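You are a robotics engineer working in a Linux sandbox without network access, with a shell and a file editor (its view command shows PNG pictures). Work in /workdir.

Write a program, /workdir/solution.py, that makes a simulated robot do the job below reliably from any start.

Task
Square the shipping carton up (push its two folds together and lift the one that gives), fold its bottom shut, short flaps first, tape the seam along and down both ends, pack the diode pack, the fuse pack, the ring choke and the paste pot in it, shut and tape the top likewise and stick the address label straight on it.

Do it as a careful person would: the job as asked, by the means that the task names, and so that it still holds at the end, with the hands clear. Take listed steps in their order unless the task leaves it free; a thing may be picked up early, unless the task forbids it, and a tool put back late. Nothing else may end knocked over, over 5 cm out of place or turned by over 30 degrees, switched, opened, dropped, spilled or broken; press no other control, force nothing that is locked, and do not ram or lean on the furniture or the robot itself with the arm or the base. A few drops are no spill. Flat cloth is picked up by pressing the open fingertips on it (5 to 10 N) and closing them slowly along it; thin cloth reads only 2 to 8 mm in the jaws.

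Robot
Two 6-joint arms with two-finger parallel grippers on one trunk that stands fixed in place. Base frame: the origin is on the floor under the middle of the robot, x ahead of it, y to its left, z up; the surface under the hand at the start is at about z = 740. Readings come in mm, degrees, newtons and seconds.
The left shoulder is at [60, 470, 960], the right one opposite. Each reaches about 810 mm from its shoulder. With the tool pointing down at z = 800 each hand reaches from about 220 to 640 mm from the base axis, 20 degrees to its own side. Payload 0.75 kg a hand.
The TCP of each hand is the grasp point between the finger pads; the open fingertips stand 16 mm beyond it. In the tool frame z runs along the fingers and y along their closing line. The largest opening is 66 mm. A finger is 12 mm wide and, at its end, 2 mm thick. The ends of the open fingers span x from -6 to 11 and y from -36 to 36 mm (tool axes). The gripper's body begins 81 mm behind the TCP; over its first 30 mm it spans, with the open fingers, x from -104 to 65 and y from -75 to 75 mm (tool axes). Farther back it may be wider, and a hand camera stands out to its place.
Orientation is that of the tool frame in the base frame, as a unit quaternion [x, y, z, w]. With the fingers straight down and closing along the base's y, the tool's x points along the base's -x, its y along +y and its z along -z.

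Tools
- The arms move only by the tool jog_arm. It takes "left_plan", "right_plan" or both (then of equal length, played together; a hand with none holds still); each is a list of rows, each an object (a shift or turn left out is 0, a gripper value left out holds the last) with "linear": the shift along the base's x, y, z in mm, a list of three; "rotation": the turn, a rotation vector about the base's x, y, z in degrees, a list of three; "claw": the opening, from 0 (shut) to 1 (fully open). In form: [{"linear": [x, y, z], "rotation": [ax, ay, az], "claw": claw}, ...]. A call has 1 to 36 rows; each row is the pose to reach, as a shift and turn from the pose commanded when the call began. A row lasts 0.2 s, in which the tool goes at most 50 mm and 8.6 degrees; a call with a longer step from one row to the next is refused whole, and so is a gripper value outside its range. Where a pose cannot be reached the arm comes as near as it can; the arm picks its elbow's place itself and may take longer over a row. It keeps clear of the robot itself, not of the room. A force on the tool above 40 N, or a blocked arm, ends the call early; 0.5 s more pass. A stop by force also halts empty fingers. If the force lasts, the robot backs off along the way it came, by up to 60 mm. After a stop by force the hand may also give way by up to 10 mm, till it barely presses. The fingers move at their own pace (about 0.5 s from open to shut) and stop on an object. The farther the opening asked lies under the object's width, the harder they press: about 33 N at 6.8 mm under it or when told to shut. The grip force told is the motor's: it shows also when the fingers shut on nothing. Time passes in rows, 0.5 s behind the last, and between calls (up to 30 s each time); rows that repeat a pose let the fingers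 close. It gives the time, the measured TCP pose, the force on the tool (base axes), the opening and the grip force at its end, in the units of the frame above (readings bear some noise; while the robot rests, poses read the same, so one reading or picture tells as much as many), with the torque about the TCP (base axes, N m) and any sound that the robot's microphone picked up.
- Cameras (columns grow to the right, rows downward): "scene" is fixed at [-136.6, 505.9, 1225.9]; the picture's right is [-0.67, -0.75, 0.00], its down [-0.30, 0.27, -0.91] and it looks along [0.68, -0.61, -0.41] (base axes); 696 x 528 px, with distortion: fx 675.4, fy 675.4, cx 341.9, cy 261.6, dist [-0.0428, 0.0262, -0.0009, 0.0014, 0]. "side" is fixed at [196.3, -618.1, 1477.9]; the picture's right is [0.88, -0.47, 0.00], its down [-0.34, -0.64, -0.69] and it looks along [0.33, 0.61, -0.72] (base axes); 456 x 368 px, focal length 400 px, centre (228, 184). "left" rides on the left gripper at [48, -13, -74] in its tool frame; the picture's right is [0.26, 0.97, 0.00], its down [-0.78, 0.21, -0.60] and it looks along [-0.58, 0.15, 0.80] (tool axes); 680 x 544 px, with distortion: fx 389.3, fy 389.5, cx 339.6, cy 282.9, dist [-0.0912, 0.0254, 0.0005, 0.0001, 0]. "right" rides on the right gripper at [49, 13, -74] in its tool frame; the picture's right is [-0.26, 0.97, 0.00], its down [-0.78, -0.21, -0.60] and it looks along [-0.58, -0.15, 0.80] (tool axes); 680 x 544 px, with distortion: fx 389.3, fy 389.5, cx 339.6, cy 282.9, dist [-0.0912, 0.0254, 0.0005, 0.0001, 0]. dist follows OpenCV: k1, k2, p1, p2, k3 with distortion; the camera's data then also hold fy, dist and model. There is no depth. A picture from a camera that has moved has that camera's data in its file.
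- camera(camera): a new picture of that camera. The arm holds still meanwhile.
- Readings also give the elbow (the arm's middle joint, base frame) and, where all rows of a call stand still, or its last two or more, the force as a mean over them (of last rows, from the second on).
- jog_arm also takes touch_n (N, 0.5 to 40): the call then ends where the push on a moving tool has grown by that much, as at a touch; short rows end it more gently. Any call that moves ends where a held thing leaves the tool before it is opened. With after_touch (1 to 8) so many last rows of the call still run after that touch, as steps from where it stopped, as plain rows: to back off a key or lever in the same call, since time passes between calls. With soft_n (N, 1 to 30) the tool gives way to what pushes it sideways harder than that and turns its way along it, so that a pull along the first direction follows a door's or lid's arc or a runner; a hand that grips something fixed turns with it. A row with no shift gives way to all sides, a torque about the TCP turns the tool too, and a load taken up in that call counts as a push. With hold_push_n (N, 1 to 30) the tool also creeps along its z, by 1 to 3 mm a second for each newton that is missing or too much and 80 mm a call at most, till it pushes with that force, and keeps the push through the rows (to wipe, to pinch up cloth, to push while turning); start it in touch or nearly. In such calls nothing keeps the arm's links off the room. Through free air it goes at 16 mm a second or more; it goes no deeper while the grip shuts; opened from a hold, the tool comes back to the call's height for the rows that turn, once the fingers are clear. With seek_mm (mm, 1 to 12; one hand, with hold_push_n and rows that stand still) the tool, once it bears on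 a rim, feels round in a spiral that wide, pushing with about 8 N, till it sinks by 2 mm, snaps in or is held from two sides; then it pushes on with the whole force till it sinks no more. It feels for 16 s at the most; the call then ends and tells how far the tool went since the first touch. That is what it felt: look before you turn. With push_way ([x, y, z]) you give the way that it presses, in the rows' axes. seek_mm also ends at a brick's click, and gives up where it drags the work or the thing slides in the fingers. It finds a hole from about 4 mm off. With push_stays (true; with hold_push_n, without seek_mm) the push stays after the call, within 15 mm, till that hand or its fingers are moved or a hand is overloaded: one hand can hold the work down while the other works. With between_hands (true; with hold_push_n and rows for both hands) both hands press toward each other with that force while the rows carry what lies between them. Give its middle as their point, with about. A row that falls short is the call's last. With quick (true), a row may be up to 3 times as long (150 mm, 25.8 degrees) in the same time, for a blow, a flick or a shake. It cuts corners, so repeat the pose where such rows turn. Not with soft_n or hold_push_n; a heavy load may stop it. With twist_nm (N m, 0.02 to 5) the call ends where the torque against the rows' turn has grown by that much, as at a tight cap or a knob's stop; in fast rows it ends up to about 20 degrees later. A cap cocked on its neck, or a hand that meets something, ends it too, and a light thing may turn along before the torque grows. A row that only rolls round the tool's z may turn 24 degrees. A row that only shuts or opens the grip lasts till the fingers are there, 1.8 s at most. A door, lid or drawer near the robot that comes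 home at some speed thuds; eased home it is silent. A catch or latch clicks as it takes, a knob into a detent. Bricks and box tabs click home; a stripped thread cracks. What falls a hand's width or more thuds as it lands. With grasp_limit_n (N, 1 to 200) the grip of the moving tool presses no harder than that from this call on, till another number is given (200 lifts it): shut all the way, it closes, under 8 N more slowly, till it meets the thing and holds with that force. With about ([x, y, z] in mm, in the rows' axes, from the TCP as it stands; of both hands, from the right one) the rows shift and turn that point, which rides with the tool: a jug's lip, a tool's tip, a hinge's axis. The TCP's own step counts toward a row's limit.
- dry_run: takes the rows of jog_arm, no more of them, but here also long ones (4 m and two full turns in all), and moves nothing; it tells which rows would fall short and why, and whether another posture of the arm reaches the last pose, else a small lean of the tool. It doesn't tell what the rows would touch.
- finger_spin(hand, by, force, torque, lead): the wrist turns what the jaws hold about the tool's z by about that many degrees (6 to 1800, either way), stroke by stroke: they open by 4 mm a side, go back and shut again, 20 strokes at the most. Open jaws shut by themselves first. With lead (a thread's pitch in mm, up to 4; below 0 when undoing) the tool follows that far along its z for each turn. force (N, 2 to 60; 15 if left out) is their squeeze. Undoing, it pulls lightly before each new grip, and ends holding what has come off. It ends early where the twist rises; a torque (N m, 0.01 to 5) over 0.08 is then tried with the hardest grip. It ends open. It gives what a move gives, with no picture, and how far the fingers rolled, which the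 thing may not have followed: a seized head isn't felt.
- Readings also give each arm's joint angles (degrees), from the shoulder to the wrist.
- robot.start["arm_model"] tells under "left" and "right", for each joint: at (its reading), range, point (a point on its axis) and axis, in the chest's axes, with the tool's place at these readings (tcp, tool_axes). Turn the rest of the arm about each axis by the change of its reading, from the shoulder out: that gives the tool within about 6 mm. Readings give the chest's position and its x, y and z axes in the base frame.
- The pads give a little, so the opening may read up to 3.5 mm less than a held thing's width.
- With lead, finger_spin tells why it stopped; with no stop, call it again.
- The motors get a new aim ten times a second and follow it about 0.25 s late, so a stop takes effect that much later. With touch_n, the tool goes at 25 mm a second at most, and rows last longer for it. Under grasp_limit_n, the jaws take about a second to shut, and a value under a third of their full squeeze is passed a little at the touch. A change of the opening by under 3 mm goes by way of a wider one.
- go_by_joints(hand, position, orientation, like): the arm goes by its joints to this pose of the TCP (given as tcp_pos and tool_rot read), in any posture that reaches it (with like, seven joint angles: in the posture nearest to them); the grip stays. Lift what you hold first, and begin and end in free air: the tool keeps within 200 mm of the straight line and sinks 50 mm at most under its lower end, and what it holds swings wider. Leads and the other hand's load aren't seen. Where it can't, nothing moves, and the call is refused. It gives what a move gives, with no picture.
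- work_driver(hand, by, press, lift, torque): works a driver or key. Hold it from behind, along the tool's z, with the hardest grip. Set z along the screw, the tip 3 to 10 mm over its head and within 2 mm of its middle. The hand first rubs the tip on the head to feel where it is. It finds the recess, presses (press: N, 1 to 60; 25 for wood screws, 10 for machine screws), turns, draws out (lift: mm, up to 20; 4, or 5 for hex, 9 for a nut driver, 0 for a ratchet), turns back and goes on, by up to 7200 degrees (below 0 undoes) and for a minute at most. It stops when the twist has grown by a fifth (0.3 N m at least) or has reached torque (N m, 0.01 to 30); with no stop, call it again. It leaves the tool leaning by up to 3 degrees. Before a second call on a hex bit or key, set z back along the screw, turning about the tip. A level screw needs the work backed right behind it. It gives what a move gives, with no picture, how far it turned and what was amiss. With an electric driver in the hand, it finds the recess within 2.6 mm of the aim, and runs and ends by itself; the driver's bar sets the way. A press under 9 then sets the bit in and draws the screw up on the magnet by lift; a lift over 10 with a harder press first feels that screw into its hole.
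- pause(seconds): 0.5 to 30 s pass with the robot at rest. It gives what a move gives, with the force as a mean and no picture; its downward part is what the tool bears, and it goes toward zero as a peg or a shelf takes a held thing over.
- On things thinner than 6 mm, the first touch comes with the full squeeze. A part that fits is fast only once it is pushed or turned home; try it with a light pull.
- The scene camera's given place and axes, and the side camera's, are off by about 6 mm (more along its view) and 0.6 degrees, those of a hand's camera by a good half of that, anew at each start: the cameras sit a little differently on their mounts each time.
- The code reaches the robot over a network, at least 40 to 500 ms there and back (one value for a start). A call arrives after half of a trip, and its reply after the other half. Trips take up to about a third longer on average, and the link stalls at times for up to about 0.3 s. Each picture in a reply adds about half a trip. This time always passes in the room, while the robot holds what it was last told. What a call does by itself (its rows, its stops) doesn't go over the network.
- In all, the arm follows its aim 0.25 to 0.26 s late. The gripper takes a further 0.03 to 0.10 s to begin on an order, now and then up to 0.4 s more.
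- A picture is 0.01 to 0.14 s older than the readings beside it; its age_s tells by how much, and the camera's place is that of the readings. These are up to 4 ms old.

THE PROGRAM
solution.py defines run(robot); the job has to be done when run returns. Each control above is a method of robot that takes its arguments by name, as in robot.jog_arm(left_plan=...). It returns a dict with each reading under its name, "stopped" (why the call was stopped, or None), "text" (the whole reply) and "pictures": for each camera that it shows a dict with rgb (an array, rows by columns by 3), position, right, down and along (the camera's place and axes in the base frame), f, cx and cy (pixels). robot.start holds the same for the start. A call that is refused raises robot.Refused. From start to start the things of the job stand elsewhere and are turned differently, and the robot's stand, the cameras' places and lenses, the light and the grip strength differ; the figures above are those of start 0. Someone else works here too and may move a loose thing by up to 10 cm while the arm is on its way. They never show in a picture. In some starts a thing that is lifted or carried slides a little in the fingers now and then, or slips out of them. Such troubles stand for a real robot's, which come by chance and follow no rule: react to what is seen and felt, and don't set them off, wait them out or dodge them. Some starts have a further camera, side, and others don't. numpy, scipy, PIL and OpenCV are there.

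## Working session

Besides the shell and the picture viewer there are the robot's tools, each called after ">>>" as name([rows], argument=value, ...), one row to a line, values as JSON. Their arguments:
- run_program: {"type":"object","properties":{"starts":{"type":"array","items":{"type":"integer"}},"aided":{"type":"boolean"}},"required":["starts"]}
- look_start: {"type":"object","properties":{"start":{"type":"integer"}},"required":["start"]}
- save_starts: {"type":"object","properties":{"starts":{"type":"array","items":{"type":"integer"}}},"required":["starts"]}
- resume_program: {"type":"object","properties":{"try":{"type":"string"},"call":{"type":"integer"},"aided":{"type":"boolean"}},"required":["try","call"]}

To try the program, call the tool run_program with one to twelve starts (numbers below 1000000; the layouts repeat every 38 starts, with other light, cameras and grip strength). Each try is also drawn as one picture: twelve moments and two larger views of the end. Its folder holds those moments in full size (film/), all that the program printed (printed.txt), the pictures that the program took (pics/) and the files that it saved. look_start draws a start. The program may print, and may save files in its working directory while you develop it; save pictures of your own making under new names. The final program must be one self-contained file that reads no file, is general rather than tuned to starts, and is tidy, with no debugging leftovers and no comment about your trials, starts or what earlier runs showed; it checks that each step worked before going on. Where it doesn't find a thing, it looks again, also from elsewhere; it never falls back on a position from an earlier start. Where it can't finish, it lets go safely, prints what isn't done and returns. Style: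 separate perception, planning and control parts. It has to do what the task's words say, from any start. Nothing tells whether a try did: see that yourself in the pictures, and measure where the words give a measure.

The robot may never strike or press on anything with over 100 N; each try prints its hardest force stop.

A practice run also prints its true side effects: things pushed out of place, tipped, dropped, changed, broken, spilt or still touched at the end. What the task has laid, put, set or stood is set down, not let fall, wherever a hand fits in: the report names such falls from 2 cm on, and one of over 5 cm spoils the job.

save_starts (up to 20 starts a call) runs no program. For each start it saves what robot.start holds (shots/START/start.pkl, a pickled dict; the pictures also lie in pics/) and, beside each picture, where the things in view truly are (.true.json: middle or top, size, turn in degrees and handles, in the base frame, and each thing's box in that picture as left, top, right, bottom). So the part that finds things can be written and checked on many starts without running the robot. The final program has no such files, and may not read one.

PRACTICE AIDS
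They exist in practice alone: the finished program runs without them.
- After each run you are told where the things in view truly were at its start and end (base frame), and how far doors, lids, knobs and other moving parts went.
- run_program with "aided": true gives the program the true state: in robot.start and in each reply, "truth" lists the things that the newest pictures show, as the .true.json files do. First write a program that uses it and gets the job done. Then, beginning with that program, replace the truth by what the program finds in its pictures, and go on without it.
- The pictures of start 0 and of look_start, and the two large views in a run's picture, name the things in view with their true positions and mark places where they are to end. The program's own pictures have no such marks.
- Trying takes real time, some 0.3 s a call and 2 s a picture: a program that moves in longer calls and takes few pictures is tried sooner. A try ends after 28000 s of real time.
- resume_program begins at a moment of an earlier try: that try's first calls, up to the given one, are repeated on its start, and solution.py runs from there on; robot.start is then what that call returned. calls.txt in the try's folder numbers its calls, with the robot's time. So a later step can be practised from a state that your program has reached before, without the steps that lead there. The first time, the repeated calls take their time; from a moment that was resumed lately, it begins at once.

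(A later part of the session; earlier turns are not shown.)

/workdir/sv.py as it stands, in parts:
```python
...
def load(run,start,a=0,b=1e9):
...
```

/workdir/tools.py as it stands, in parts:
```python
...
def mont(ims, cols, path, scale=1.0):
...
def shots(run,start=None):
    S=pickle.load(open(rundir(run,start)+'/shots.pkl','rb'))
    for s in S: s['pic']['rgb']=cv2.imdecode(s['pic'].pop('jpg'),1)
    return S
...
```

```bash
cd /workdir && cat prog/a_geometry.py; cat fake.py; cat dev.py; cat build.py t.sh o.sh ed.py
```

```text
"""Squares a flat carton, tapes its bottom, packs four goods, tapes the top and labels it.

The parts, in order: geometry and kinematics, models of the things, perception, planning,
control, and the job itself. Lengths are in mm, angles in degrees, forces in newtons.
"""
import contextlib
import functools
import itertools
from dataclasses import dataclass, field, replace

import cv2
import numpy as np
from scipy.sparse import coo_matrix
from scipy.sparse.csgraph import connected_components
from scipy.spatial.transform import Rotation


class Trouble(Exception):
    """A step did not go as it should."""


# ======================================================================================
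# Geometry and kinematics
# ======================================================================================

X, Y, Z = np.eye(3)
WORLD = np.eye(4)


def sin(angle):
    return np.sin(np.radians(angle))


def cos(angle):
    return np.cos(np.radians(angle))


def atan2(y, x):
    return np.degrees(np.arctan2(y, x))


def wrap(angle, period=360):
    """The angle brought into the period around zero."""
    return (angle + period / 2) % period - period / 2


def unit(vector):
    return np.asarray(vector, float) / np.linalg.norm(vector)


def heading(azimuth):
    return np.array([cos(azimuth), sin(azimuth), 0.0])


def turn(axis, angle):
    """Rotation matrix, or stack of them, about the axis 0, 1 or 2."""
    angle = np.asarray(angle, float)
    i, j = (axis + 1) % 3, (axis + 2) % 3
    matrix = np.zeros(angle.shape + (3, 3))
    matrix[..., axis, axis] = 1
    matrix[..., i, i] = matrix[..., j, j] = cos(angle)
    matrix[..., j, i] = sin(angle)
    matrix[..., i, j] = -matrix[..., j, i]
    return matrix


def rot_x(angle):
    return turn(0, angle)


def rot_y(angle):
    return turn(1, angle)


def rot_z(angle):
    return turn(2, angle)


def from_rotvec(vector):
    return cv2.Rodrigues(np.radians(np.asarray(vector, float)))[0]


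def to_rotvec(matrix):
    return Rotation.from_matrix(matrix).as_rotvec(degrees=True)


def axes_from(z, x):
    """Rotation with the given z axis and with its x axis as near to x as can be."""
    z = unit(z)
    x = unit(x - np.dot(x, z) * z)
    return np.column_stack([x, np.cross(z, x), z])


def leaning(azimuth, lean, roll):
    """Tool axes: fingers down, the wrist leaning toward the azimuth; at roll 0 the camera is below."""
    return rot_z(azimuth) @ rot_y(lean) @ np.diag([1.0, -1.0, -1.0]) @ rot_z(roll)


def pose(rotation=None, position=(0, 0, 0)):
    matrix = np.eye(4)
    if rotation is not None:
        matrix[:3, :3] = rotation
    matrix[:3, 3] = position
    return matrix


def flat_pose(x, y, z, yaw):
    return pose(rot_z(yaw), (x, y, z))


def yaw_of(frame):
    return atan2(frame[1, 0], frame[0, 0])


def inverse(frame):
    return pose(frame[:3, :3].T, -frame[:3, :3].T @ frame[:3, 3])


def apply(frame, points):
    return np.asarray(points, float) @ frame[:3, :3].T + frame[:3, 3]


def shifted(frame, shift):
    return pose(frame[:3, :3], frame[:3, 3] + shift)


def backed(tool, length):
    """The tool's pose drawn back along its fingers."""
    return shifted(tool, -length * tool[:3, 2])


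def blend(start, end, share):
    rotation = from_rotvec(share * to_rotvec(end[:3, :3] @ start[:3, :3].T)) @ start[:3, :3]
    return pose(rotation, start[:3, 3] + share * (end[:3, 3] - start[:3, 3]))


def apart(a, b):
    """Distance and angle between two poses."""
    cosine = (np.trace(a[:3, :3].T @ b[:3, :3]) - 1) / 2
    return np.linalg.norm(a[:3, 3] - b[:3, 3]), np.degrees(np.arccos(np.clip(cosine, -1, 1)))


HANDS = ('left', 'right')
OTHER = {'left': 'right', 'right': 'left'}
SIDE = {'left': -1, 'right': 1}
SHOULDER = {'left': np.array([60.0, 470, 960]), 'right': np.array([60.0, -470, 960])}
UPPER_ARM = np.array([59.55, 0, 300])
FOREARM, WRIST_TO_TCP, FULL_GAP = 300.0, 199.75, 66.0
JOINT_LOW = np.array([-175, -104, 2, -175, 0, -175.0])    # the wrist is kept on one side of its singularity
JOINT_HIGH = np.array([175, 70, 178, 175, 126, 175.0])
FINGERTIP = np.array([3, 0, 16.0])


def links(hand, joints):
    """Rotations behind each joint, the elbow and the wrist, for one posture or a stack of them."""
    joints = np.asarray(joints, float)
    rotations, rotation = [], np.eye(3)
    for k, axis in enumerate((2, 1, 1, 2, 1, 2)):
        rotation = rotation @ turn(axis, joints[..., k] * (SIDE[hand] if axis == 2 else 1))
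        rotations.append(rotation)
    elbow = SHOULDER[hand] + rotations[1] @ UPPER_ARM
    return rotations, elbow, elbow + FOREARM * rotations[2][..., 2]


def forward(hand, joints):
    rotations, _, wrist = links(hand, joints)
    return pose(rotations[5], wrist + WRIST_TO_TCP * rotations[5][:, 2])


def joint_axes(hand, joints):
    """A point on each joint's axis, the axes' directions, and the TCP."""
    r, elbow, wrist = links(hand, joints)
    side = SIDE[hand]
    points = np.array([SHOULDER[hand], SHOULDER[hand], elbow, wrist, wrist, wrist])
    axes = np.array([side * r[0][:, 2], r[1][:, 1], r[2][:, 1], side * r[3][:, 2], r[4][:, 1], side * r[5][:, 2]])
    return points, axes, wrist + WRIST_TO_TCP * r[5][:, 2]


def jacobian(hand, joints):
    """The TCP's motion, in metres and radians, for a radian of each joint."""
    points, axes, tcp = joint_axes(hand, joints)
    return np.vstack([np.cross(axes, tcp - points).T / 1000, axes.T])


def postures(hand, tools):
    """Joint angles for a stack of tool poses; rows of NaN where a pose is out of reach."""
    tools = np.asarray(tools, float)
    wrist = tools[..., :3, 3] - WRIST_TO_TCP * tools[..., :3, 2] - SHOULDER[hand]
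    upper, crook = np.linalg.norm(UPPER_ARM), atan2(UPPER_ARM[0], UPPER_ARM[2])
    cosine = ((wrist ** 2).sum(-1) - upper ** 2 - FOREARM ** 2) / (2 * upper * FOREARM)
    bend = np.degrees(np.arccos(np.where(np.abs(cosine) <= 1, cosine, np.nan)))
    swing = atan2(wrist[..., 1], wrist[..., 0])
    pitch = (atan2(np.hypot(wrist[..., 0], wrist[..., 1]), wrist[..., 2])
             - atan2(FOREARM * sin(bend), upper + FOREARM * cos(bend)))
    m = np.swapaxes(rot_z(swing) @ rot_y(pitch + bend), -1, -2) @ tools[..., :3, :3]
    side = SIDE[hand]
    return np.stack([side * swing, pitch - crook, bend + crook, side * atan2(m[..., 1, 2], m[..., 0, 2]),
                     np.degrees(np.arccos(np.clip(m[..., 2, 2], -1, 1))),
                     side * atan2(m[..., 2, 1], -m[..., 2, 0])], -1)


def with_tip_at(rotation, point, tip=FINGERTIP):
    """Tool pose that puts a point of the fingers on a point in the room."""
    return pose(rotation, point - rotation @ np.asarray(tip, float))


def touching(rotation, point, normal, gap=0.0):
    """Tool pose whose foremost fingertip corner lies in the face through point with that normal."""
    local = rotation.T @ normal
    lead = 5 * abs(local[0]) + (gap / 2 + 2) * abs(local[1])
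    return with_tip_at(rotation, point + lead * normal)
"""Offline stand-in for the robot: the arms simply go where they are told."""
import sys,pickle,time,traceback,os
os.system('cd /workdir; cp solution.py tmp/keep.py; python build.py final; cp tmp/keep.py solution.py') if __name__=='__main__' and 'nobuild' not in os.environ else 0
G={};exec(compile(open('/workdir/tmp/whole.py').read(),'/workdir/tmp/whole.py','exec'),G);globals().update({k:v for k,v in G.items() if k!='__name__'})
np.set_printoptions(precision=1,suppress=True,linewidth=200)
LAY=pickle.load(open('/workdir/tmp/layouts.pkl','rb'))
class Fake:
    class Refused(Exception): pass
    def __init__(s,n): s.start=pickle.load(open(f'/workdir/shots/{n}/start.pkl','rb'))
COUNT=dict(calls=0,rows=0,pics=0);VERBOSE='v' in os.environ
def play(self,rows,gaps=None,pushes=None):
    n=max(map(len,rows.values()));COUNT['calls']+=(n+35)//36;COUNT['rows']+=n
    for h,w in rows.items():
        a=self[h];w=np.array(w);m=joint_margin(w).min()
        if m<-3: print('   margin',h,round(m),w[joint_margin(w).argmin()].round(),[f.name for f in traceback.extract_stack()[-5:-2]])
        tools=[a.aim(q,0,np.zeros(6)) for q in np.vstack([a.target,w])]
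        d=np.max([apart(p,q) for p,q in zip(tools,tools[1:])],axis=0)
        if d[0]>48 or d[1]>8.3: print('   step',h,d,[f.name for f in traceback.extract_stack()[-5:-2]])
        a.target=w[-1];a.readings=w[-1]-a.offsets
        if gaps and h in gaps: a.opening=gaps[h];a.gap=gaps[h] or (16 if a.held and a.held[0]=='gun' else 40)
    self.heard+='rip'
def picture(self,c): COUNT['pics']+=1
def feel_down(self,*hands): self.move(**{h:shifted(self[h].goal,-6*Z) for h in hands})
Rig.play=play;Rig.picture=picture;Rig.wait=lambda s,t:None;Rig.feel_down=feel_down
def truth(n):
    T=LAY[n];F={}
    def fr(k,z,dy=0): return flat_pose(*T[k]['centre'][:2],z,T[k]['yaw']+dy)
    F['flat carton']=fr('c',740)@pose(None,(70,0,0))
    F['label']=fr('address label',815,90) if 'address label' in T else fr('label feeder',815,90)@pose(None,(-26,0,0)) if 'label feeder' in T else flat_pose(344,214,815,0)
    have=[k for k in GOODS if k in T]
    off={'diode pack':(-42,38),'fuse pack':(55,38),'ring choke':(-45,-38),'paste pot':(50,-38)}
    F['tray']=fr('goods tray',740) if 'goods tray' in T else fr(have[0],740)@pose(None,(*(-np.array(off[have[0]])),0)) if have else flat_pose(560,200,740,-83)
    for k in GOODS: F[k]=fr(k,745) if k in T else F['tray']@pose(None,(*off[k],5))
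    if 'red tape gun' in T: F['gun']=fr('red tape gun',769)@pose(None,(142.6,-47.5,0))
    else: F['gun']=flat_pose(480,min(flat_carton(F['flat carton']).points()[:,1].min()-95,-440),769,8)@pose(None,(142.6,-47.5,0))
    F['card']=[block(flat_pose(*(np.array(T['carton leaflet']['centre'][:2])-(96,0) if 'carton leaflet' in T else (680,-110)),740,0)@pose(rot_y(30)),(0,-225,-20),(40,225,305))]
    F['edge']=flat_pose({3:278,9:222,15:230,16:284,27:228,34:272}.get(n,260),-200,740,0)
    return F
def make(n):
    F=truth(n);job=Job(Fake(n))
    def cal(): job.scene.card=F['card']
    job.calibrate=cal
    def find(self,name,near,hands,reach=130,swing=180,rise=0,distance=340,wanted=2,views=()):
        views=[];first=job.scene.carton is None
        for (side,far),hand in zip(VIEWPOINTS,itertools.cycle(hands)):
            views+=self.look(hand,apply(near,LOOKS[name].centre),side,66,distance*far)
            if len(views)>=wanted: return (F[name] if first else near),views
        raise Trouble('cannot look at '+name)
    Eyes.find=find
    G['locate']=lambda views,name,near,*a:(F[name] if job.scene.carton is None else near,1)
    G['locate_carton']=lambda views,c,*a:(c,1 if views else -1)
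    G['roller_force']=lambda *a:6.4;G['find_edge']=lambda *a:F['edge'];G['giving_way']=lambda v,m:m;G['share_of']=lambda *a:1
    for k in dir(Eyes):
        if k.startswith('confirm'): setattr(Eyes,k,lambda *a,**k:COUNT.update(pics=COUNT['pics']+1))
    return job
def rich(x):
    if isinstance(x,tuple) and len(x)==3 and isinstance(x[0],str) and x[0]=='@':
        o=object.__new__(G[x[1]]); vars(o).update({k:rich(v) for k,v in x[2].items()}); return o
    if isinstance(x,dict): return {k:rich(v) for k,v in x.items()}
    if isinstance(x,list): return [rich(v) for v in x]
    return x
def resumed(run,n,k):
    job=make(n%38);was=rich(pickle.load(open(f'/workdir/runs/{run:03d}_start{n}/states.pkl','rb'))[k][1]);vars(job.scene).update(vars(was.scene))
    for h in HANDS: vars(job.rig[h]).update(vars(was.rig[h]))
    vars(job.eyes).update(vars(was.eyes)); vars(job).update({k:v for k,v in vars(was).items() if k not in('rig','scene','eyes')});return job
def gaps(job,h):
    a=job.rig[h];c,r=arm_balls(h,a.target,a.tool_balls());o=job.rig[OTHER[h]].balls()
    return a.target.round(),{k:round(float(block_gaps(c,r,v))) for k,v in job.scene.solids().items() if block_gaps(c,r,v)<40},round(float(ball_gaps(c,r,*o)))
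def where(c): return f'({c.middle[0]:.0f},{c.middle[1]:.0f},{yaw_of(c.frame):.0f})' if c is not None else ''
if __name__=='__main__':
    for k in ('drag','draw','carry'):
        def w(self,goal,f=getattr(Job,k),k=k):
            LOG.append(k+where(goal));return f(self,goal)
        setattr(Job,k,w)
    for n in map(int,sys.argv[1:]):
        job=make(n);t0=time.process_time();LOG=[]
        for k in COUNT: COUNT[k]=0
        for k,(name,stage) in enumerate(job.stages()):
            t=time.process_time()
            try: stage()
            except Exception as e:
                print(n,'FAIL',k,name,LOG,traceback.format_exc(limit=-3) if not isinstance(e,Trouble) or VERBOSE else (e,[f.name for f in traceback.extract_tb(e.__traceback__)[1:]]));pickle.dump(G['vars'](job.scene) if 0 else 0,open('/dev/null','wb'));break
            LOG.append(f'[{k}:{time.process_time()-t:.0f}s]')
        else: print(n,'ok',' '.join(LOG),COUNT,f'{time.process_time()-t0:.0f}s')
import sys, pickle, glob, time, traceback, os
np.set_printoptions(precision=1, suppress=True, linewidth=200)
class Spy:
    """counts calls, keeps pictures and truth"""
    def __init__(s, robot): s.r=robot; s.start=robot.start; s.Refused=robot.Refused; s.n=0; s.truth={}; s.last=robot.start; s.note(robot.start)
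    def note(s, rep):
        s.fresh={t['name'].replace('shipping carton','c'):t for t in rep.get('truth') or []}; s.truth.update(s.fresh); s.last=rep
    def __getattr__(s, name):
        def call(**kw):
            rep=getattr(s.r,name)(**kw); s.n+=1; s.note(rep)
            extra=[l for l in rep['text'].split('\n') if not l.startswith(('stops so far','t:','left_','right_','chest','left joints','right joints'))]
            if extra and name!='camera' and extra!=['heard: rip']: print(s.n,'!!',extra)
            return rep
        return call
SHOTS=[]; SPY=None; STAGE=['']; TRACE=open('trace.txt','w',buffering=1) if 'runs' in os.getcwd() else None
def callers(): return '>'.join(f.name for f in traceback.extract_stack() if f.name not in('run','attempt','<module>','callers','picture','play','call','<listcomp>') and 'solution' in f.filename)
_init=View.__init__
def init(self,hand,picture,readings,frame,arms):
    _init(self,hand,picture,readings,frame,arms)
    p=dict(picture); p['jpg']=cv2.imencode('.png',p.pop('rgb'))[1]
    SHOTS.append(dict(n=SPY.n,stage=STAGE[0],cam=hand,pic=p,frame=frame,arms=arms,readings=readings,truth=dict(SPY.truth),fresh=list(SPY.fresh),tag=callers(),scene=pickle.dumps(plain(JOB.scene)),tint=JOB.rig[hand].tint))
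View.__init__=init
_play=Rig.play
def play(self,rows,gaps=None,pushes=None):
    try: _play(self,rows,gaps,pushes)
    finally:
        if TRACE: print(SPY.n,f"t{SPY.last.get('t',0):.0f}",callers(),state(*rows),tr(),things(),file=TRACE)
        if any(k in callers() for k in SETTINGS.get('snap',())) and 'settle' not in callers(): snap()
def snap():
    for cam in SETTINGS.get('cams',('side',)):
        try: cv2.imwrite(f'snap_{SPY.n:03d}_{cam}.png',SPY.camera(camera=cam)['pictures'][cam]['rgb'][...,::-1])
        except SPY.Refused: pass
def things():
    out=''
    for a in JOB.rig.arms.values():
        name=a.held[0] if a.held else 'gun' if a.hand=='right' and 'gun' in callers() else None
        t=SPY.fresh.get({'gun':'red tape gun','label':'address label'}.get(name,name))
        if t: out+=f" {name}:{np.array(t['centre'],int)}y{t['yaw']:.0f}t{t['tilt']} intool{apply(inverse(a.tool),t['centre']).round().astype(int)}"+(f" M{(a.moment@a.tool[:3,:3])[2]:.2f}" if name=='gun' else '')
    return out+(''.join(' '+l for l in SPY.last['text'].splitlines() if l.startswith('heard')))
Rig.play=play
def plain(x):
    if isinstance(x,(Arm,Rig,Scene,Job,Carton,Eyes)): return ('@',type(x).__name__,{k:plain(v) for k,v in vars(x).items() if k!='robot' and not(k in('scene','rig') and isinstance(x,(Rig,Eyes)))})
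    if isinstance(x,dict): return {k:plain(v) for k,v in x.items()}
    if isinstance(x,tuple) and x and isinstance(x[0],Carton): return [plain(v) for v in x]
    return x
def rich(x):
    if isinstance(x,tuple) and len(x)==3 and isinstance(x[0],str) and x[0]=='@':
        o=object.__new__(globals()[x[1]]); vars(o).update({k:rich(v) for k,v in x[2].items()}); return o
    if isinstance(x,dict): return {k:rich(v) for k,v in x.items()}
    if isinstance(x,list): return [rich(v) for v in x]
    return x
def tr():
    T=SPY.fresh if SPY else {}
    c=T.get('c')
    return ' '.join(f"{''.join(w[0] for w in k.split()[1:])}={t['now']:.0f}" for k,t in sorted(T.items()) if 'now' in t and abs(t['now'])>1.4 and abs(t['now']-90)>3.5 and (k not in('c back wall','c right wall') or 'c left wall' not in T))+(f" c{np.array(c['centre'],int)}y{c['yaw']:.0f}t{c['tilt']}" if c else '')
def state(*hands):
    g=JOB.rig
    return ' '.join(f'|{h[0]} {apply(g[h].tool,FINGERTIP).round().astype(int)} e{(g[h].tool-g[h].goal)[:3,3].round().astype(int)} F{g[h].force.round().astype(int)} g{g[h].gap:.0f}' for h in hands).replace('[ ','[').replace('  ',' ')
def dbg(tag, *hands): print(SPY.n if SPY else '',tag,state(*hands),tr())
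def mine():
    c=JOB.scene.carton
    return '' if c is None else f"mine{apply(c.frame,(0,-WIDTH/2-1.75,0)).round().astype(int)}y{yaw_of(c.frame):.0f} sk{c.skew:.0f} up{np.array(c.up,int)}"
_see=Eyes.see_carton
def see(self,*a,**k):
    was=mine(); v=_see(self,*a,**k); print(SPY.n,'  see',was,'->',mine(),'| true',tr()); return v
Eyes.see_carton=see
for _k in ('drag','draw','carry'):
    def _w(self,goal,*a,_f=getattr(Job,_k),_k=_k,**k):
        print(SPY.n,'  '+_k,goal.middle[:2].round(),round(yaw_of(goal.frame))); return _f(self,goal,*a,**k)
    setattr(Job,_k,_w)
TRIES=SETTINGS.get('tries',TRIES)
if os.path.exists('/workdir/patch.py'): exec(open('/workdir/patch.py').read())
def run(robot):
    global SPY, JOB
    sys.stdout=open('out.txt','w',buffering=1); SPY=Spy(robot); JOB=job=Job(SPY); first=0; states={}; t0=time.time()
    if 'resume' in SETTINGS:
        r,first=SETTINGS['resume']; n=os.getcwd().split('start')[-1]; states=pickle.load(open(f'/workdir/runs/{r:03d}_start{n}/states.pkl','rb'))
        SPY.n,was,SPY.truth=states[first]; was=rich(was); vars(job.scene).update(vars(was.scene))
        for h in HANDS: vars(job.rig[h]).update(vars(was.rig[h]))
        vars(job.eyes).update(vars(was.eyes)); vars(job).update({k:v for k,v in vars(was).items() if k not in('rig','scene','eyes')}); job.rig.rng=was.rig.rng; job.rig.take(robot.start)
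    try:
        for k,(name,stage) in list(enumerate(job.stages()))[first:SETTINGS.get('until',99)]:
            states[k]=pickle.loads(pickle.dumps((SPY.n,plain(job),SPY.truth))); STAGE[0]=k; print(f"== {k} {name} call {SPY.n} t{SPY.last.get('t',0):.0f} real {time.time()-t0:.0f}")
            job.attempt(stage) if not SETTINGS.get('once') else stage()
            states[k+1]=pickle.loads(pickle.dumps((SPY.n,plain(job),SPY.truth)))
            pickle.dump(states,open('states.pkl','wb'))
    except Exception as e: print(SPY.n,'FAILED',(repr(e),[f.name for f in traceback.extract_tb(e.__traceback__)[1:]]) if isinstance(e,Trouble) else traceback.format_exc(limit=-4))
    print(f"== end call {SPY.n} t{SPY.last.get('t',0):.0f} real {time.time()-t0:.0f} cpu {time.process_time():.0f}")
    pickle.dump(states,open('states.pkl','wb')); pickle.dump(SHOTS,open('shots.pkl','wb'))
"""build.py [final] | [key=value ...]: writes solution.py; the dev form loads dev.py with those settings."""
import glob,re,sys
parts=[re.sub(r'^(from [a-z]_\w+ import \*\n)+\s*','',open(p).read()) for p in sorted(glob.glob('/workdir/prog/[a-z]_*.py'))]
code='\n\n'.join(parts)
open('/workdir/tmp/whole.py','w').write(code)
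if sys.argv[1:]!=['final']:
    code+=f"\n\nSETTINGS = dict({', '.join(sys.argv[1:])})\n"+open('/workdir/dev.py').read()
open('/workdir/solution.py','w').write(code)
#!/bin/bash
# t.sh run start first last : compact trace
awk -v a=$3 -v b=$4 '$1>=a && $1<=b' /workdir/runs/$(printf %03d $1)_start$2/trace.txt | grep -v "${5:-NOTHING}" | sed -E 's/^([0-9]+) t[0-9]+ [a-z_]+>/\1 /; s/roll_tape>//; s/>move//; s/_w>//; s/gun:[^i]*t([0-9]+) in/t\1 /; s/\[ +/[/g; s/ +/ /g' | cut -c1-230
#!/bin/bash
# o.sh [run] : prints out.txt of all starts of the (last) run
r=${1:-$(ls /workdir/runs | grep -E '^[0-9]{3}_' | tail -1 | cut -c1-3)}
for d in /workdir/runs/$(printf %03d $((10#$r)))_start${2:-*}; do echo "##### $(basename $d)"; cut -c1-${W:-230} $d/out.txt; done
def sub(f,a,b):
    import glob
    f=glob.glob(f'/workdir/prog/{f}*.py')[0];s=open(f).read(); assert s.count(a)==1,(f,s.count(a),a); open(f,'w').write(s.replace(a,b))
def between(f,a,b,new):
    """replaces from the text a up to (not including) the text b"""
    import glob
    f=glob.glob(f'/workdir/prog/{f}*.py')[0];s=open(f).read(); assert s.count(a)==1,(f,s.count(a),a); i=s.index(a); j=s.index(b,i+1) if b else len(s); open(f,'w').write(s[:i]+new+s[j:])
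```

```bash
cd /workdir && cat tools.py | head -30; ls shots/9/pics shots/27/pics shots/15/pics; ls runs | tail -20; ls runs/058_start0 runs/058_start0/film; python - <<'E'
import pickle
L=pickle.load(open('tmp/layouts.pkl','rb'))
for n in range(38):
    T=L[n]; g=T.get('red tape gun'); print(n, [round(v) for v in T['c']['centre'][:2]], round(T['c']['yaw']), g and ([round(v) for v in g['centre'][:2]], round(g['yaw'])), [round(v) for v in T['carton leaflet']['centre'][:2]] if 'carton leaflet' in T else None)
E
```

```text
import numpy as np, cv2, pickle, json, glob
from PIL import Image
def mont(ims, cols, path, scale=1.0):
    ims=[np.array(Image.open(i).convert('RGB')) if isinstance(i,str) else i for i in ims]
    ims=[cv2.resize(i,None,fx=scale,fy=scale,interpolation=cv2.INTER_AREA if scale<1 else cv2.INTER_CUBIC) if scale!=1 else i for i in ims]
    h=max(i.shape[0] for i in ims); w=max(i.shape[1] for i in ims)
    rows=(len(ims)+cols-1)//cols
    o=np.zeros((rows*h,cols*w,3),np.uint8)
    for k,i in enumerate(ims):
        r,c=divmod(k,cols); o[r*h:r*h+i.shape[0],c*w:c*w+i.shape[1]]=i
    Image.fromarray(o).save(path)
def crop(p,box,s):
    i=np.array(Image.open(p).convert('RGB')) if isinstance(p,str) else p
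    return cv2.resize(i[box[1]:box[3],box[0]:box[2]],None,fx=s,fy=s,interpolation=cv2.INTER_CUBIC)
def pics(run,cam=None):
    L=pickle.load(open(glob.glob(f'/workdir/runs/{run:03d}_*/log.pkl')[0],'rb'))
    return [e for e in L if e['kind']=='pic' and (cam is None or e['cam']==cam)]
def rundir(run,start=None): return sorted(glob.glob(f'/workdir/runs/{run:03d}_start{"*" if start is None else start}'))[0]
def shots(run,start=None):
    S=pickle.load(open(rundir(run,start)+'/shots.pkl','rb'))
    for s in S: s['pic']['rgb']=cv2.imdecode(s['pic'].pop('jpg'),1)
    return S
def tag(im,t):
    im=im.copy();cv2.putText(im,str(t),(6,26),0,.9,(255,255,0),2);return im
shots/15/pics:
000_left.json
000_left.png
000_left.true.json
000_right.json
000_right.png
000_right.true.json
000_scene.json
000_scene.png
000_scene.true.json
000_side.json
000_side.png
000_side.true.json

shots/27/pics:
000_left.json
000_left.png
000_left.true.json
000_right.json
000_right.png
000_right.true.json
000_scene.json
000_scene.png
000_scene.true.json
000_side.json
000_side.png
000_side.true.json

shots/9/pics:
000_left.json
000_left.png
000_left.true.json
000_right.json
000_right.png
000_right.true.json
000_scene.json
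000_scene.png
000_scene.true.json
000_side.json
000_side.png
000_side.true.json
048_start0
049_start0
050_start15
050_start16
050_start27
050_start3
050_start34
050_start9
051_start0
051_start27
051_start9
052_start0
052_start27
052_start9
053_start0
054_start0
055_start0
056_start0
057_start0
058_start0
runs/058_start0:
calls.txt
film
film.png
out.txt
pics
printed.txt
shots.pkl
solution.py
states.pkl
trace.txt

runs/058_start0/film:
00_557s.png
01_557s.png
02_589s.png
03_589s.png
04_589s.png
05_589s.png
06_622s.png
07_622s.png
08_622s.png
09_622s.png
10_622s.png
11_622s.png
0 [476, -103] -80 ([466, -466], 15) None
1 [465, -10] -76 None None
2 [407, -47] -84 None None
3 [477, -161] -126 ([472, -522], -15) [764, -207]
4 [447, -115] -86 None None
5 [502, -166] -112 None None
6 [537, -134] -103 None None
7 [467, -67] -88 None None
8 [478, -12] -83 None None
9 [477, -53] -90 ([527, -470], 0) [726, -111]
10 [518, -53] -160 None None
11 [450, -51] -82 None None
12 [466, -124] -104 None None
13 [528, -190] -93 None None
14 [471, -92] -98 None None
15 [412, -207] -96 ([449, -523], 9) [730, -260]
16 [497, -196] -110 ([489, -580], 0) [780, -260]
17 [501, -147] -95 None None
18 [465, -71] -81 None None
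19 [492, -42] -90 None None
20 [455, -115] -90 None None
21 [458, -82] -81 None None
22 [459, -131] -106 None None
23 [488, -82] -78 None None
24 [459, -164] -104 None None
25 [455, -60] -87 None None
26 [451, -78] -68 None None
27 [388, -102] -59 ([452, -496], 19) [707, -153]
28 [430, -131] -82 None None
29 [477, -68] -77 None None
30 [393, -150] -76 None None
31 [397, -101] -93 None None
32 [432, -132] -101 None None
33 [458, -36] -75 None None
34 [498, -49] -99 ([496, -417], -16) [774, -115]
35 [383, -111] -97 None None
36 [405, -115] -90 None None
37 [405, -115] -90 None None
```

```bash
cd /workdir && python -c "
from tools import *
mont(['runs/058_start0/film/00_557s.png','shots/9/pics/000_side.png','shots/27/pics/000_side.png','shots/15/pics/000_side.png','shots/9/pics/000_scene.png',glob.glob('runs/052_start9/film/*')[0]],3,'tmp/a.png',0.9)"; cat shots/9/pics/000_side.true.json | head -c 1500
```

```text
{"time_s": 0.0, "things": [{"name": "shipping carton", "centre": [477.0, -53.0, 742.0], "size": [200.0, 91.0, 4.0], "yaw": -90.0, "tilt": 0, "foot_top_z": [740.0, 743.0]}, {"name": "diode pack", "centre": [532.0, 250.0, 759.0], "size": [80.0, 45.0, 28.0], "yaw": -2.0, "tilt": 0, "foot_top_z": [745.0, 773.0], "box": [176, 132, 208, 153]}, {"name": "shipping carton inside", "top": [437.0, -53.0, 813.0], "size": [188.0, 128.0], "yaw": -90.0}, {"name": "fuse pack", "centre": [629.0, 246.0, 760.0], "size": [60.0, 40.0, 30.0], "yaw": -2.0, "tilt": 0, "foot_top_z": [745.0, 775.0], "box": [210, 125, 235, 145]}, {"name": "ring choke", "centre": [525.0, 174.0, 756.0], "size": [46.0, 46.0, 22.0], "yaw": -2.0, "tilt": 0, "foot_top_z": [745.0, 767.0], "box": [192, 152, 210, 167]}, {"name": "paste pot", "centre": [620.0, 170.0, 760.0], "size": [46.0, 46.0, 30.0], "yaw": -2.0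, "tilt": 0, "foot_top_z": [745.0, 775.0], "box": [225, 140, 242, 158]}, {"name": "address label", "centre": [352.0, 260.0, 815.0], "size": [76.0, 114.0, 0.0], "yaw": -92.0, "tilt": 0, "foot_top_z": [814.0, 816.0], "box": [98, 129, 148, 156]}, {"name": "label feeder", "centre": [378.0, 259.0, 777.0], "size": [120.0, 118.0, 75.0], "yaw": -92.0, "tilt": 0, "foot_top_z": [740.0, 815.0], "box": [106, 124, 166, 180]}, {"name": "shipping carton back bottom flap", "centre": [396.0, -193.0, 751.0], "handles": [[369.0, -226.0, 751.0]], "moves": "turns", "axis": [0.01, -1.0, 0.0], "pivot": [432.0, -193.0, 751.0], "now": 0.0, "shu
```

View /workdir/tmp/a.png

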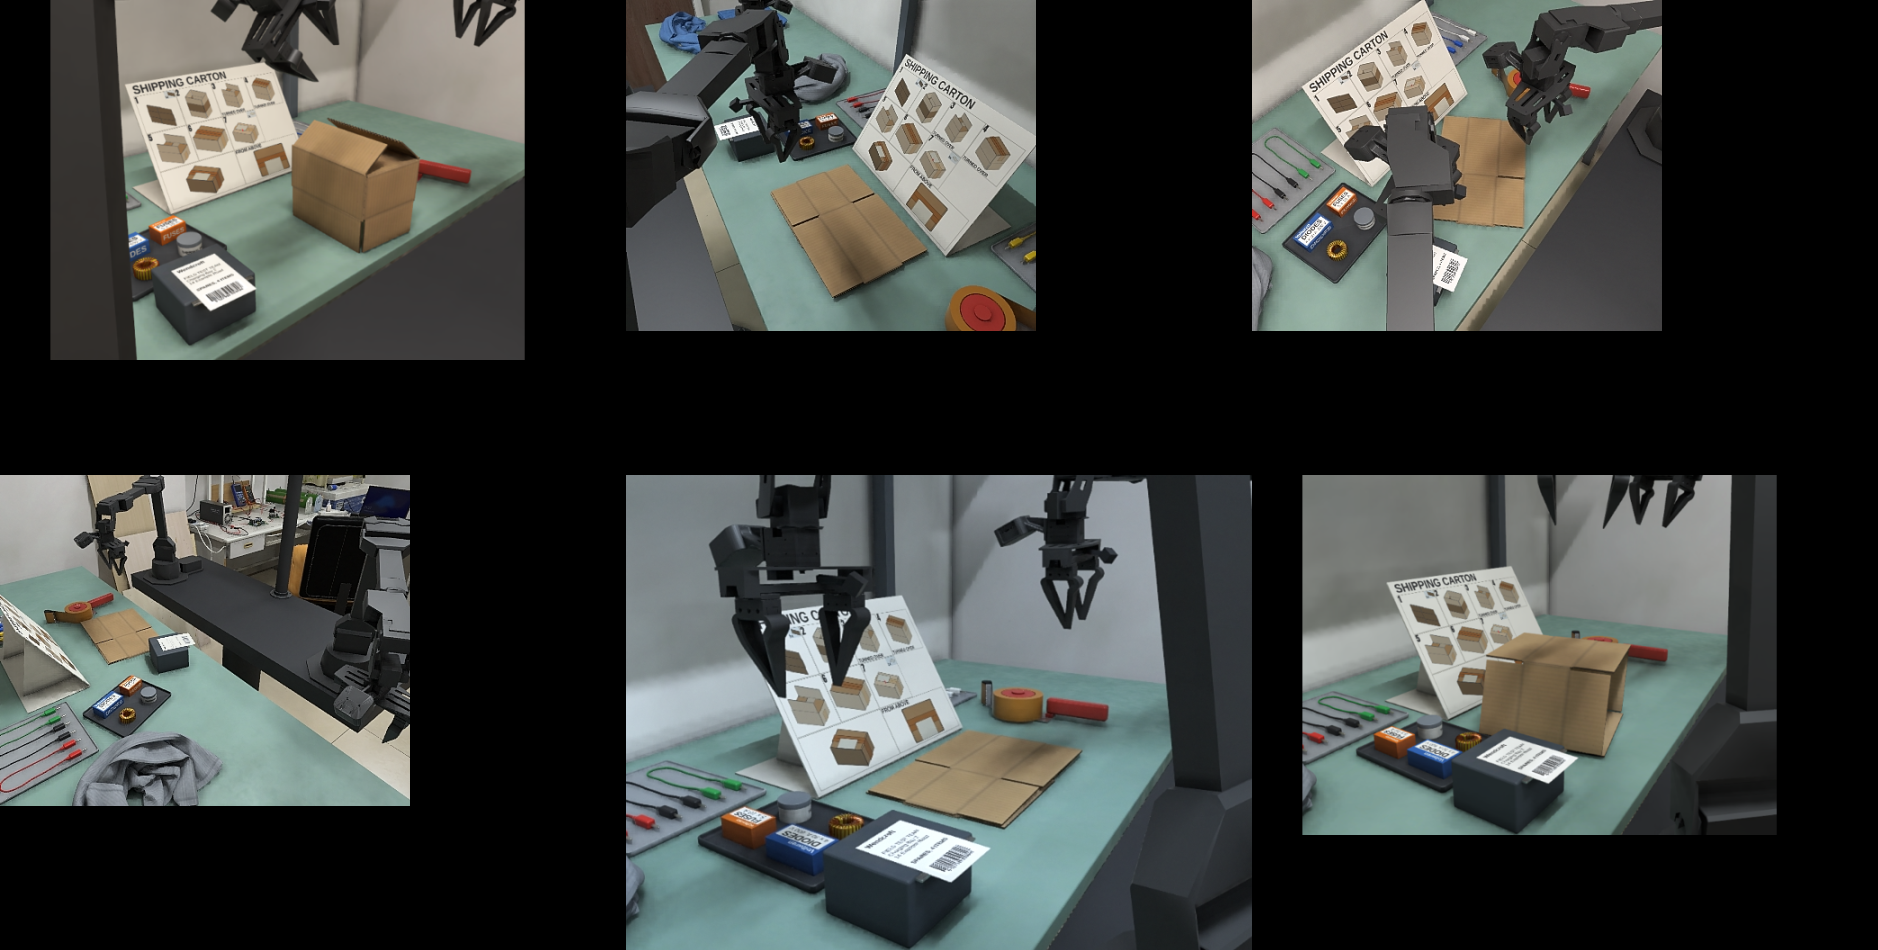

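```bash
cd /workdir && ./t.sh 54 0 205 240 'settle\|look'; ./o.sh 54 | tail -12; grep -h "grip_force" runs/05[12]_start*/printed.txt | sort | uniq -c | sort -rn | head; head -c 1500 runs/052_start9/calls.txt; ls runs/052_start9
```

```text
205 fold_long_flap |r [413 -178 904] e[6 -5 5] F[2 -4 18] g0 |l [414 -139 906] e[6 1 4] F[1 1 14] g0 bbf=90 btf=3 fbf=90 lbf=90 lw=87 rbf=90 c[403 -239 856]y-2t90
206 fold_long_flap>stay |r [413 -178 904] e[6 -5 5] F[0 -4 21] g0 bbf=90 btf=3 fbf=90 lbf=90 lw=87 rbf=90 c[403 -239 856]y-2t90
208 move |l [406 -122 931] e[-2 0 -8] F[10 -14 -4] g0 |r [408 -192 943] e[2 1 -1] F[1 2 -6] g0 bbf=53 btf=2 fbf=53 lbf=89 lw=87 rbf=89 c[403 -239 856]y-2t90
209 leave |l [403 -74 967] e[3 -1 -7] F[9 -12 -3] g0 |r [408 -227 995] e[2 0 2] F[1 1 -5] g0 bbf=53 btf=2 fbf=53 lbf=89 lw=87 rbf=89 c[403 -239 856]y-2t90
214 press_top>travel |l [360 -160 977] e[0 -1 -2] F[-6 15 -1] g66 bbf=53 btf=2 fbf=53 lbf=89 lw=87 rbf=89 c[403 -239 856]y-2t90
219 press_top |l [358 -161 928] e[-2 -2 19] F[0 -7 24] g66 bbf=62 btf=-4 fbf=66 lbf=89 lw=87 rbf=89 c[404 -252 856]y-1t90
220 withdraw>stay |r [271 -286 1123] e[0 0 4] F[-2 -1 -5] g66 bbf=62 btf=-4 fbf=66 lbf=89 lw=87 rbf=89 c[404 -252 856]y-1t90
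220 withdraw>stay |l [358 -161 928] e[0 0 0] F[-1 -1 24] g66 bbf=62 btf=-4 fbf=66 lbf=89 lw=87 rbf=89 c[404 -252 856]y-1t90
the carton is not where it was seen
150   see mine[ 312 -156  856]y-90 sk89 up[ 0  0  1 -2] -> mine[ 312 -156  856]y-90 sk89 up[ 0  0  1 -2] | true lw=89 c[ 307 -162  856]y-91t90
166   see mine[ 312 -157  856]y-90 sk90 up[73 73  0  0] -> mine[ 314 -154  856]y-91 sk90 up[57 72  0  0] | true lbf=68 lw=88 rbf=75 c[ 309 -158  856]y-91t90
== 6 folding the long bottom flaps call 166 t0 real 298
166   draw [ 408. -158.] 0
180   see mine[ 408 -230  856]y-0 sk90 up[73 73  0  0] -> mine[ 406 -231  856]y-1 sk90 up[73 73  0  0] | true lbf=68 lw=87 rbf=75 c[ 399 -238  856]y-1t90
213   see mine[ 406 -231  856]y-1 sk90 up[88 88 52 52] -> mine[ 409 -232  856]y-3 sk90 up[88 88 51 61] | true bbf=53 btf=2 fbf=53 lbf=89 lw=87 rbf=89 c[ 403 -239  856]y-2t90
== 7 taping the bottom call 213 t0 real 509
the long flaps do not lie flat
row 1 steps farther than a row can; nothing moved
220 FAILED ("Trouble(Refused('row 1 steps farther than a row can; nothing moved'))", ['attempt'])
== end call 220 t571 real 534 cpu 35
1 2.7 s jog_arm
2 10.8 s jog_arm
3 12.6 s jog_arm
4 12.7 s camera
5 20.8 s jog_arm
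6 21.6 s jog_arm
7 21.6 s camera
8 27.1 s jog_arm
9 27.1 s camera
10 32.3 s jog_arm
11 32.4 s camera
12 38.0 s jog_arm
13 38.0 s camera
14 41.6 s jog_arm
15 41.7 s camera
16 48.9 s jog_arm
17 49.0 s camera
18 54.6 s jog_arm
19 62.6 s jog_arm
20 63.6 s jog_arm
21 63.7 s camera
22 69.5 s jog_arm
23 69.6 s camera
24 74.5 s jog_arm
25 74.6 s camera
26 78.3 s jog_arm
27 78.4 s camera
28 83.8 s jog_arm
29 83.9 s camera
30 92.1 s jog_arm
31 93.7 s jog_arm
32 93.7 s camera
33 100.0 s jog_arm
34 100.0 s camera
35 108.2 s jog_arm
36 109.6 s jog_arm
37 121.9 s jog_arm
38 121.9 s camera
39 124.8 s jog_arm
40 124.8 s camera
41 127.7 s jog_arm
42 127.8 s camera
43 130.2 s jog_arm
44 130.2 s camera
45 132.9 s jog_arm
46 133.0 s camera
47 135.3 s jog_arm
48 135.4 s camera
49 138.8 s jog_arm
50 138.9 s camera
51 141.5 s jog_arm
52 141.5 s camera
53 144.9 s jog_arm
54 145.0 s camera
55 149.1 s jog_arm
56 149.2 s camera
57 153.1 s jog_arm
58 153.2 s camera
59 155.6 s jog_arm
60 155.6 s camera
61 161.3 s jog_arm
62 164.5 s jog_arm
63 164.6 s camera
64 164.8 s camera
65 166.2 s jog_arm
66 167.2 s jog_arm
67 168.6 s jog_arm
68 170.0 s jog_arm
69 171.4 s jog_arm
70 172.3 s jog_arm
71 173.3 s jog_arm
72 174.3 s jog_arm
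73 175.7 s jog_arm
74 177.9 s jog_arm
75 179.5 s jog_arm
76 181.9 s jog_arm
77 183.4 s jog_arm
78 184.8 s jog_arm
79 186.2 s jog_arm
80 187.2 s jog_arm
81 189.8 s jog_arm
82 190.8 s jog_arm
83 194.2 s jcalls.txt
film
film.png
out.txt
pics
printed.txt
shots.pkl
solution.py
states.pkl
trace.txt
```

```bash
cd /workdir && ./t.sh 56 0 228 290 'settle\|look' | sed -E 's/bbf=.*c\[/c[/' | cut -c1-170; ./t.sh 55 0 230 262 'settle\|look' | sed -E 's/bbf=.*c\[/c[/' | cut -c1-170 | tail -22
```

```text
229 fetch_gun |r [429 -488 743] e[-4 0 -2] F[-1 0 4] g48 c[399 -241 856]y-3t90 t0 tool[-38 11 -10] M-0.05 RIP
234 fetch_gun>close>stay |r [437 -488 748] e[3 0 3] F[-6 0 1] g22 c[399 -241 856]y-3t90 t0 tool[-32 12 -5] M-0.01 RIP
236 fetch_gun |r [483 -337 859] e[3 -2 1] F[-12 -1 -3] g22 c[399 -241 856]y-3t90 t35 tool[-45 7 -5] M0.00 RIP
238 fetch_gun |r [530 -497 945] e[2 -1 0] F[-7 4 -1] g22 c[399 -241 856]y-3t90 t91 tool[-42 13 -15] M0.13 RIP
240 fetch_gun |r [461 -469 940] e[2 1 -3] F[8 -3 -10] g22 c[399 -241 856]y-3t90 t91 tool[-41 13 -15] M0.25 RIP
242 fetch_gun>stay |r [460 -469 942] e[2 1 -2] F[4 -2 -7] g28 c[399 -241 856]y-3t90 t90 tool[-45 14 -14] M0.04 RIP
246 fetch_gun |r [465 -451 944] e[-1 -2 0] F[7 -6 -6] g28 c[399 -241 856]y-3t90 t86 tool[-46 14 -19] M0.06 RIP
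248 fetch_gun>close>stay |r [465 -450 944] e[-1 -1 0] F[5 -4 0] g22 c[399 -241 856]y-3t90 t85 tool[-46 13 -20] M0.11 RIP
250 fetch_gun |r [521 -471 995] e[2 -2 2] F[-9 4 -1] g22 c[399 -241 856]y-3t90 t86 tool[-47 12 -20] M0.08 RIP
252 move |r [561 -233 1068] e[0 -1 3] F[-12 0 -3] g22 c[399 -241 856]y-3t90 t86 tool[-47 13 -19] M0.09 RIP
253 roll |r [562 -122 1068] e[0 0 3] F[-13 -5 -4] g22 c[399 -241 856]y-3t90 t86 tool[-47 14 -19] M0.05 RIP
256 roll |r [546 -125 1060] e[4 -4 -5] F[19 3 -9] g22 c[399 -241 856]y-3t90 t87 tool[-47 17 -18] M-0.49 RIP
258 roll |r [545 -125 1059] e[3 -4 -5] F[11 1 -8] g22 c[399 -241 856]y-3t90 t87 tool[-47 17 -18] M-0.83 RIP
260 roll |r [543 -120 1105] e[0 1 -1] F[6 1 -9] g22 c[399 -241 856]y-3t90 t88 tool[-48 18 -18] M-0.47 RIP
262 roll |r [538 -120 1121] e[0 1 -5] F[2 3 -9] g22 c[399 -241 856]y-3t90 t88 tool[-48 16 -17] M0.18 RIP
264 roll |r [520 -121 1117] e[1 -2 -7] F[15 4 -6] g22 c[399 -241 856]y-3t90 t88 tool[-48 17 -16] M0.10 RIP
266 roll |r [519 -121 1111] e[0 -1 -2] F[2 0 4] g22 c[399 -241 856]y-3t90 t89 tool[-48 16 -17] M0.17 RIP
268 roll |r [434 -117 1111] e[2 -2 -2] F[10 2 -2] g22 c[399 -241 856]y-3t90 t88 tool[-48 16 -16] M0.07 RIP
270 move |l [351 -158 950] e[1 0 -9] F[1 -2 -7] g66 btf=3 c[399 -238 856]y-3t90 t88 tool[-48 16 -16] M0.11 RIP
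271 press_top>travel |l [406 -106 937] e[4 2 -1] F[0 0 4] g0 btf=3 c[399 -238 856]y-3t90 t88 tool[-48 16 -16] M0.11 RIP
272 press_top |l [402 -108 908] e[0 0 -1] F[2 -3 14] g0 ftf=2 c[398 -242 856]y-3t90 t88 tool[-48 16 -16] M0.09 RIP
273 roll |r [289 -110 1098] e[1 -1 -1] F[8 2 -2] g22 ftf=2 c[398 -241 856]y-3t90 t88 tool[-47 16 -14] M-0.18 RIP
275 roll |r [162 -104 1044] e[-3 -2 -3] F[4 7 -7] g22 c[398 -241 856]y-3t90 t88 tool[-46 17 -11] M0.31 RIP
277 roll |r [136 -103 1016] e[0 -2 -4] F[0 1 3] g22 c[398 -241 856]y-3t90 t87 tool[-47 16 -11] M0.31 RIP
279 roll |r [151 -103 1015] e[2 -1 -5] F[-8 -5 0] g22 c[399 -241 856]y-3t90 t88 tool[-47 14 -14] M0.72 RIP
281 roll |r [153 -104 986] e[4 -2 -4] F[-2 1 4] g22 c[399 -241 856]y-3t90 t88 tool[-47 14 -14] M0.84 RIP
283 roll |r [254 -107 1050] e[-3 0 -2] F[-8 -3 -2] g22 c[399 -241 856]y-3t90 t87 tool[-48 12 -16] M0.48 RIP
285 roll |r [238 -108 1160] e[-1 -2 -1] F[3 1 -9] g22 c[399 -241 856]y-3t90 t87 tool[-49 13 -14] M0.22 RIP
287 leave |l [390 -69 946] e[1 -2 -5] F[10 -12 -1] g0 c[398 -231 856]y-3t90 t87 tool[-49 12 -14] M0.12 RIP
288 return_gun |r [536 -477 990] e[0 -2 -1] F[-9 5 -2] g22 c[398 -231 856]y-3t90 t90 tool[-50 12 -18] M0.02 RIP
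289 return_gun |r [480 -325 844] e[0 -1 -4] F[14 1 -5] g22 c[398 -231 856]y-3t90 t30 tool[-50 6 -14] M0.26 RIP
290 return_gun |r [416 -445 747] e[-3 2 -1] F[8 3 -3] g22 c[398 -231 856]y-3t90 t0 tool[-40 9 -12] M0.07 RIP
233 fetch_gun |r [531 -496 944] e[3 0 -2] F[-8 5 -1] g22 c[399 -241 856]y-3t90
234 fetch_gun |r [461 -470 941] e[2 0 -2] F[8 -4 -10] g22 c[399 -241 856]y-3t90
235 fetch_gun>stay |r [460 -470 944] e[2 0 1] F[6 -3 -6] g29 c[399 -241 856]y-3t90
239 fetch_gun |r [465 -451 942] e[-1 -1 -2] F[6 -6 -2] g30 c[399 -241 856]y-3t90
240 fetch_gun>close>stay |r [466 -450 943] e[0 -1 -1] F[4 -2 0] g28 c[399 -241 856]y-3t90
241 fetch_gun |r [521 -471 994] e[1 -2 1] F[-8 4 -1] g22 c[399 -241 856]y-3t90
242 move |r [559 -233 1066] e[-2 0 1] F[-13 -1 -3] g22 c[399 -241 856]y-3t90
243 roll |r [562 -122 1066] e[0 0 1] F[-12 -3 -3] g22 c[399 -241 856]y-3t90
244 roll |r [546 -124 1061] e[3 -2 -4] F[12 1 -10] g22 c[399 -241 856]y-3t90
245 roll |r [546 -124 1061] e[3 -2 -4] F[17 2 -9] g22 c[399 -241 856]y-3t90
246 roll |r [546 -124 1061] e[2 -2 -4] F[13 2 -8] g22 c[399 -241 856]y-3t90
247 roll |r [544 -123 1061] e[1 -1 -4] F[19 3 -8] g22 c[399 -241 856]y-3t90
248 roll |r [543 -121 1061] e[0 0 -4] F[15 0 -9] g23 c[399 -241 856]y-3t90
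249 roll |r [542 -117 1104] e[-1 4 -2] F[9 1 -7] g23 c[399 -241 856]y-3t90
250 withdraw |r [530 -105 1146] e[-13 17 -5] F[3 1 -9] g22 c[399 -241 856]y-3t90
251 withdraw>stay |l [359 -162 911] e[1 -2 4] F[-5 12 5] g66 c[399 -242 856]y-3t90
252 withdraw |l [350 -146 942] e[1 -2 -6] F[8 -17 -2] g66 c[399 -241 856]y-3t90
253 return_gun |r [533 -476 988] e[-4 -1 -3] F[-8 5 -1] g22 c[288 -345 856]y-80t90
254 return_gun |r [480 -326 846] e[0 -3 -1] F[15 0 -6] g22 c[285 -347 856]y-79t90
255 return_gun |r [426 -446 753] e[6 1 5] F[11 3 1] g22 c[175 -369 844]y-90t85
256 return_gun>stay |r [421 -449 750] e[2 -2 3] F[6 1 -2] g46 c[175 -370 844]y-90t85
257 return_gun>leave |r [432 -450 826] e[4 -4 -1] F[1 0 -6] g46 c[175 -370 844]y-90t85
```

```bash
cd /workdir && python - <<'E'
from tools import *
S=shots(58,0)
print([(s['n'],s['tag']) for s in S])
S9=shots(52,9)
g=[s for s in S9 if 'survey' in s['tag']]
print([(s['n'],s['tag']) for s in g])
ims=[s['pic']['rgb'] for s in S[-2:]]+[s['pic']['rgb'] for s in g[-2:]]
mont(ims,2,'tmp/a.png',1.0)
E
ls runs/056_start0/*.png runs/057_start0/*.png | head -40
```

```text
[(216, 'tape>shut_seam>confirm_carton><genexpr>>init'), (225, 'tape>see>see_carton>look>init'), (227, 'tape>fetch_gun>find>look>init'), (229, 'tape>fetch_gun>confirm>init')]
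[(38, 'survey>find_feeder>find>look>init'), (40, 'survey>find_feeder>find>look>init'), (42, 'survey>find>look>init'), (44, 'survey>find>look>init'), (46, 'survey>find>look>init'), (48, 'survey>find>look>init'), (50, 'survey>find>look>init'), (52, 'survey>find>look>init'), (54, 'survey>find>look>init'), (56, 'survey>find>look>init'), (58, 'survey>find>look>init'), (60, 'survey>find>look>init')]
runs/056_start0/film.png
runs/056_start0/snap_229_side.png
runs/056_start0/snap_234_side.png
runs/056_start0/snap_236_side.png
runs/056_start0/snap_238_side.png
runs/056_start0/snap_240_side.png
runs/056_start0/snap_242_side.png
runs/056_start0/snap_246_side.png
runs/056_start0/snap_248_side.png
runs/056_start0/snap_250_side.png
runs/056_start0/snap_253_side.png
runs/056_start0/snap_256_side.png
runs/056_start0/snap_258_side.png
runs/056_start0/snap_260_side.png
runs/056_start0/snap_262_side.png
runs/056_start0/snap_264_side.png
runs/056_start0/snap_266_side.png
runs/056_start0/snap_268_side.png
runs/056_start0/snap_273_side.png
runs/056_start0/snap_275_side.png
runs/056_start0/snap_277_side.png
runs/056_start0/snap_279_side.png
runs/056_start0/snap_281_side.png
runs/056_start0/snap_283_side.png
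runs/056_start0/snap_285_side.png
runs/057_start0/film.png
```

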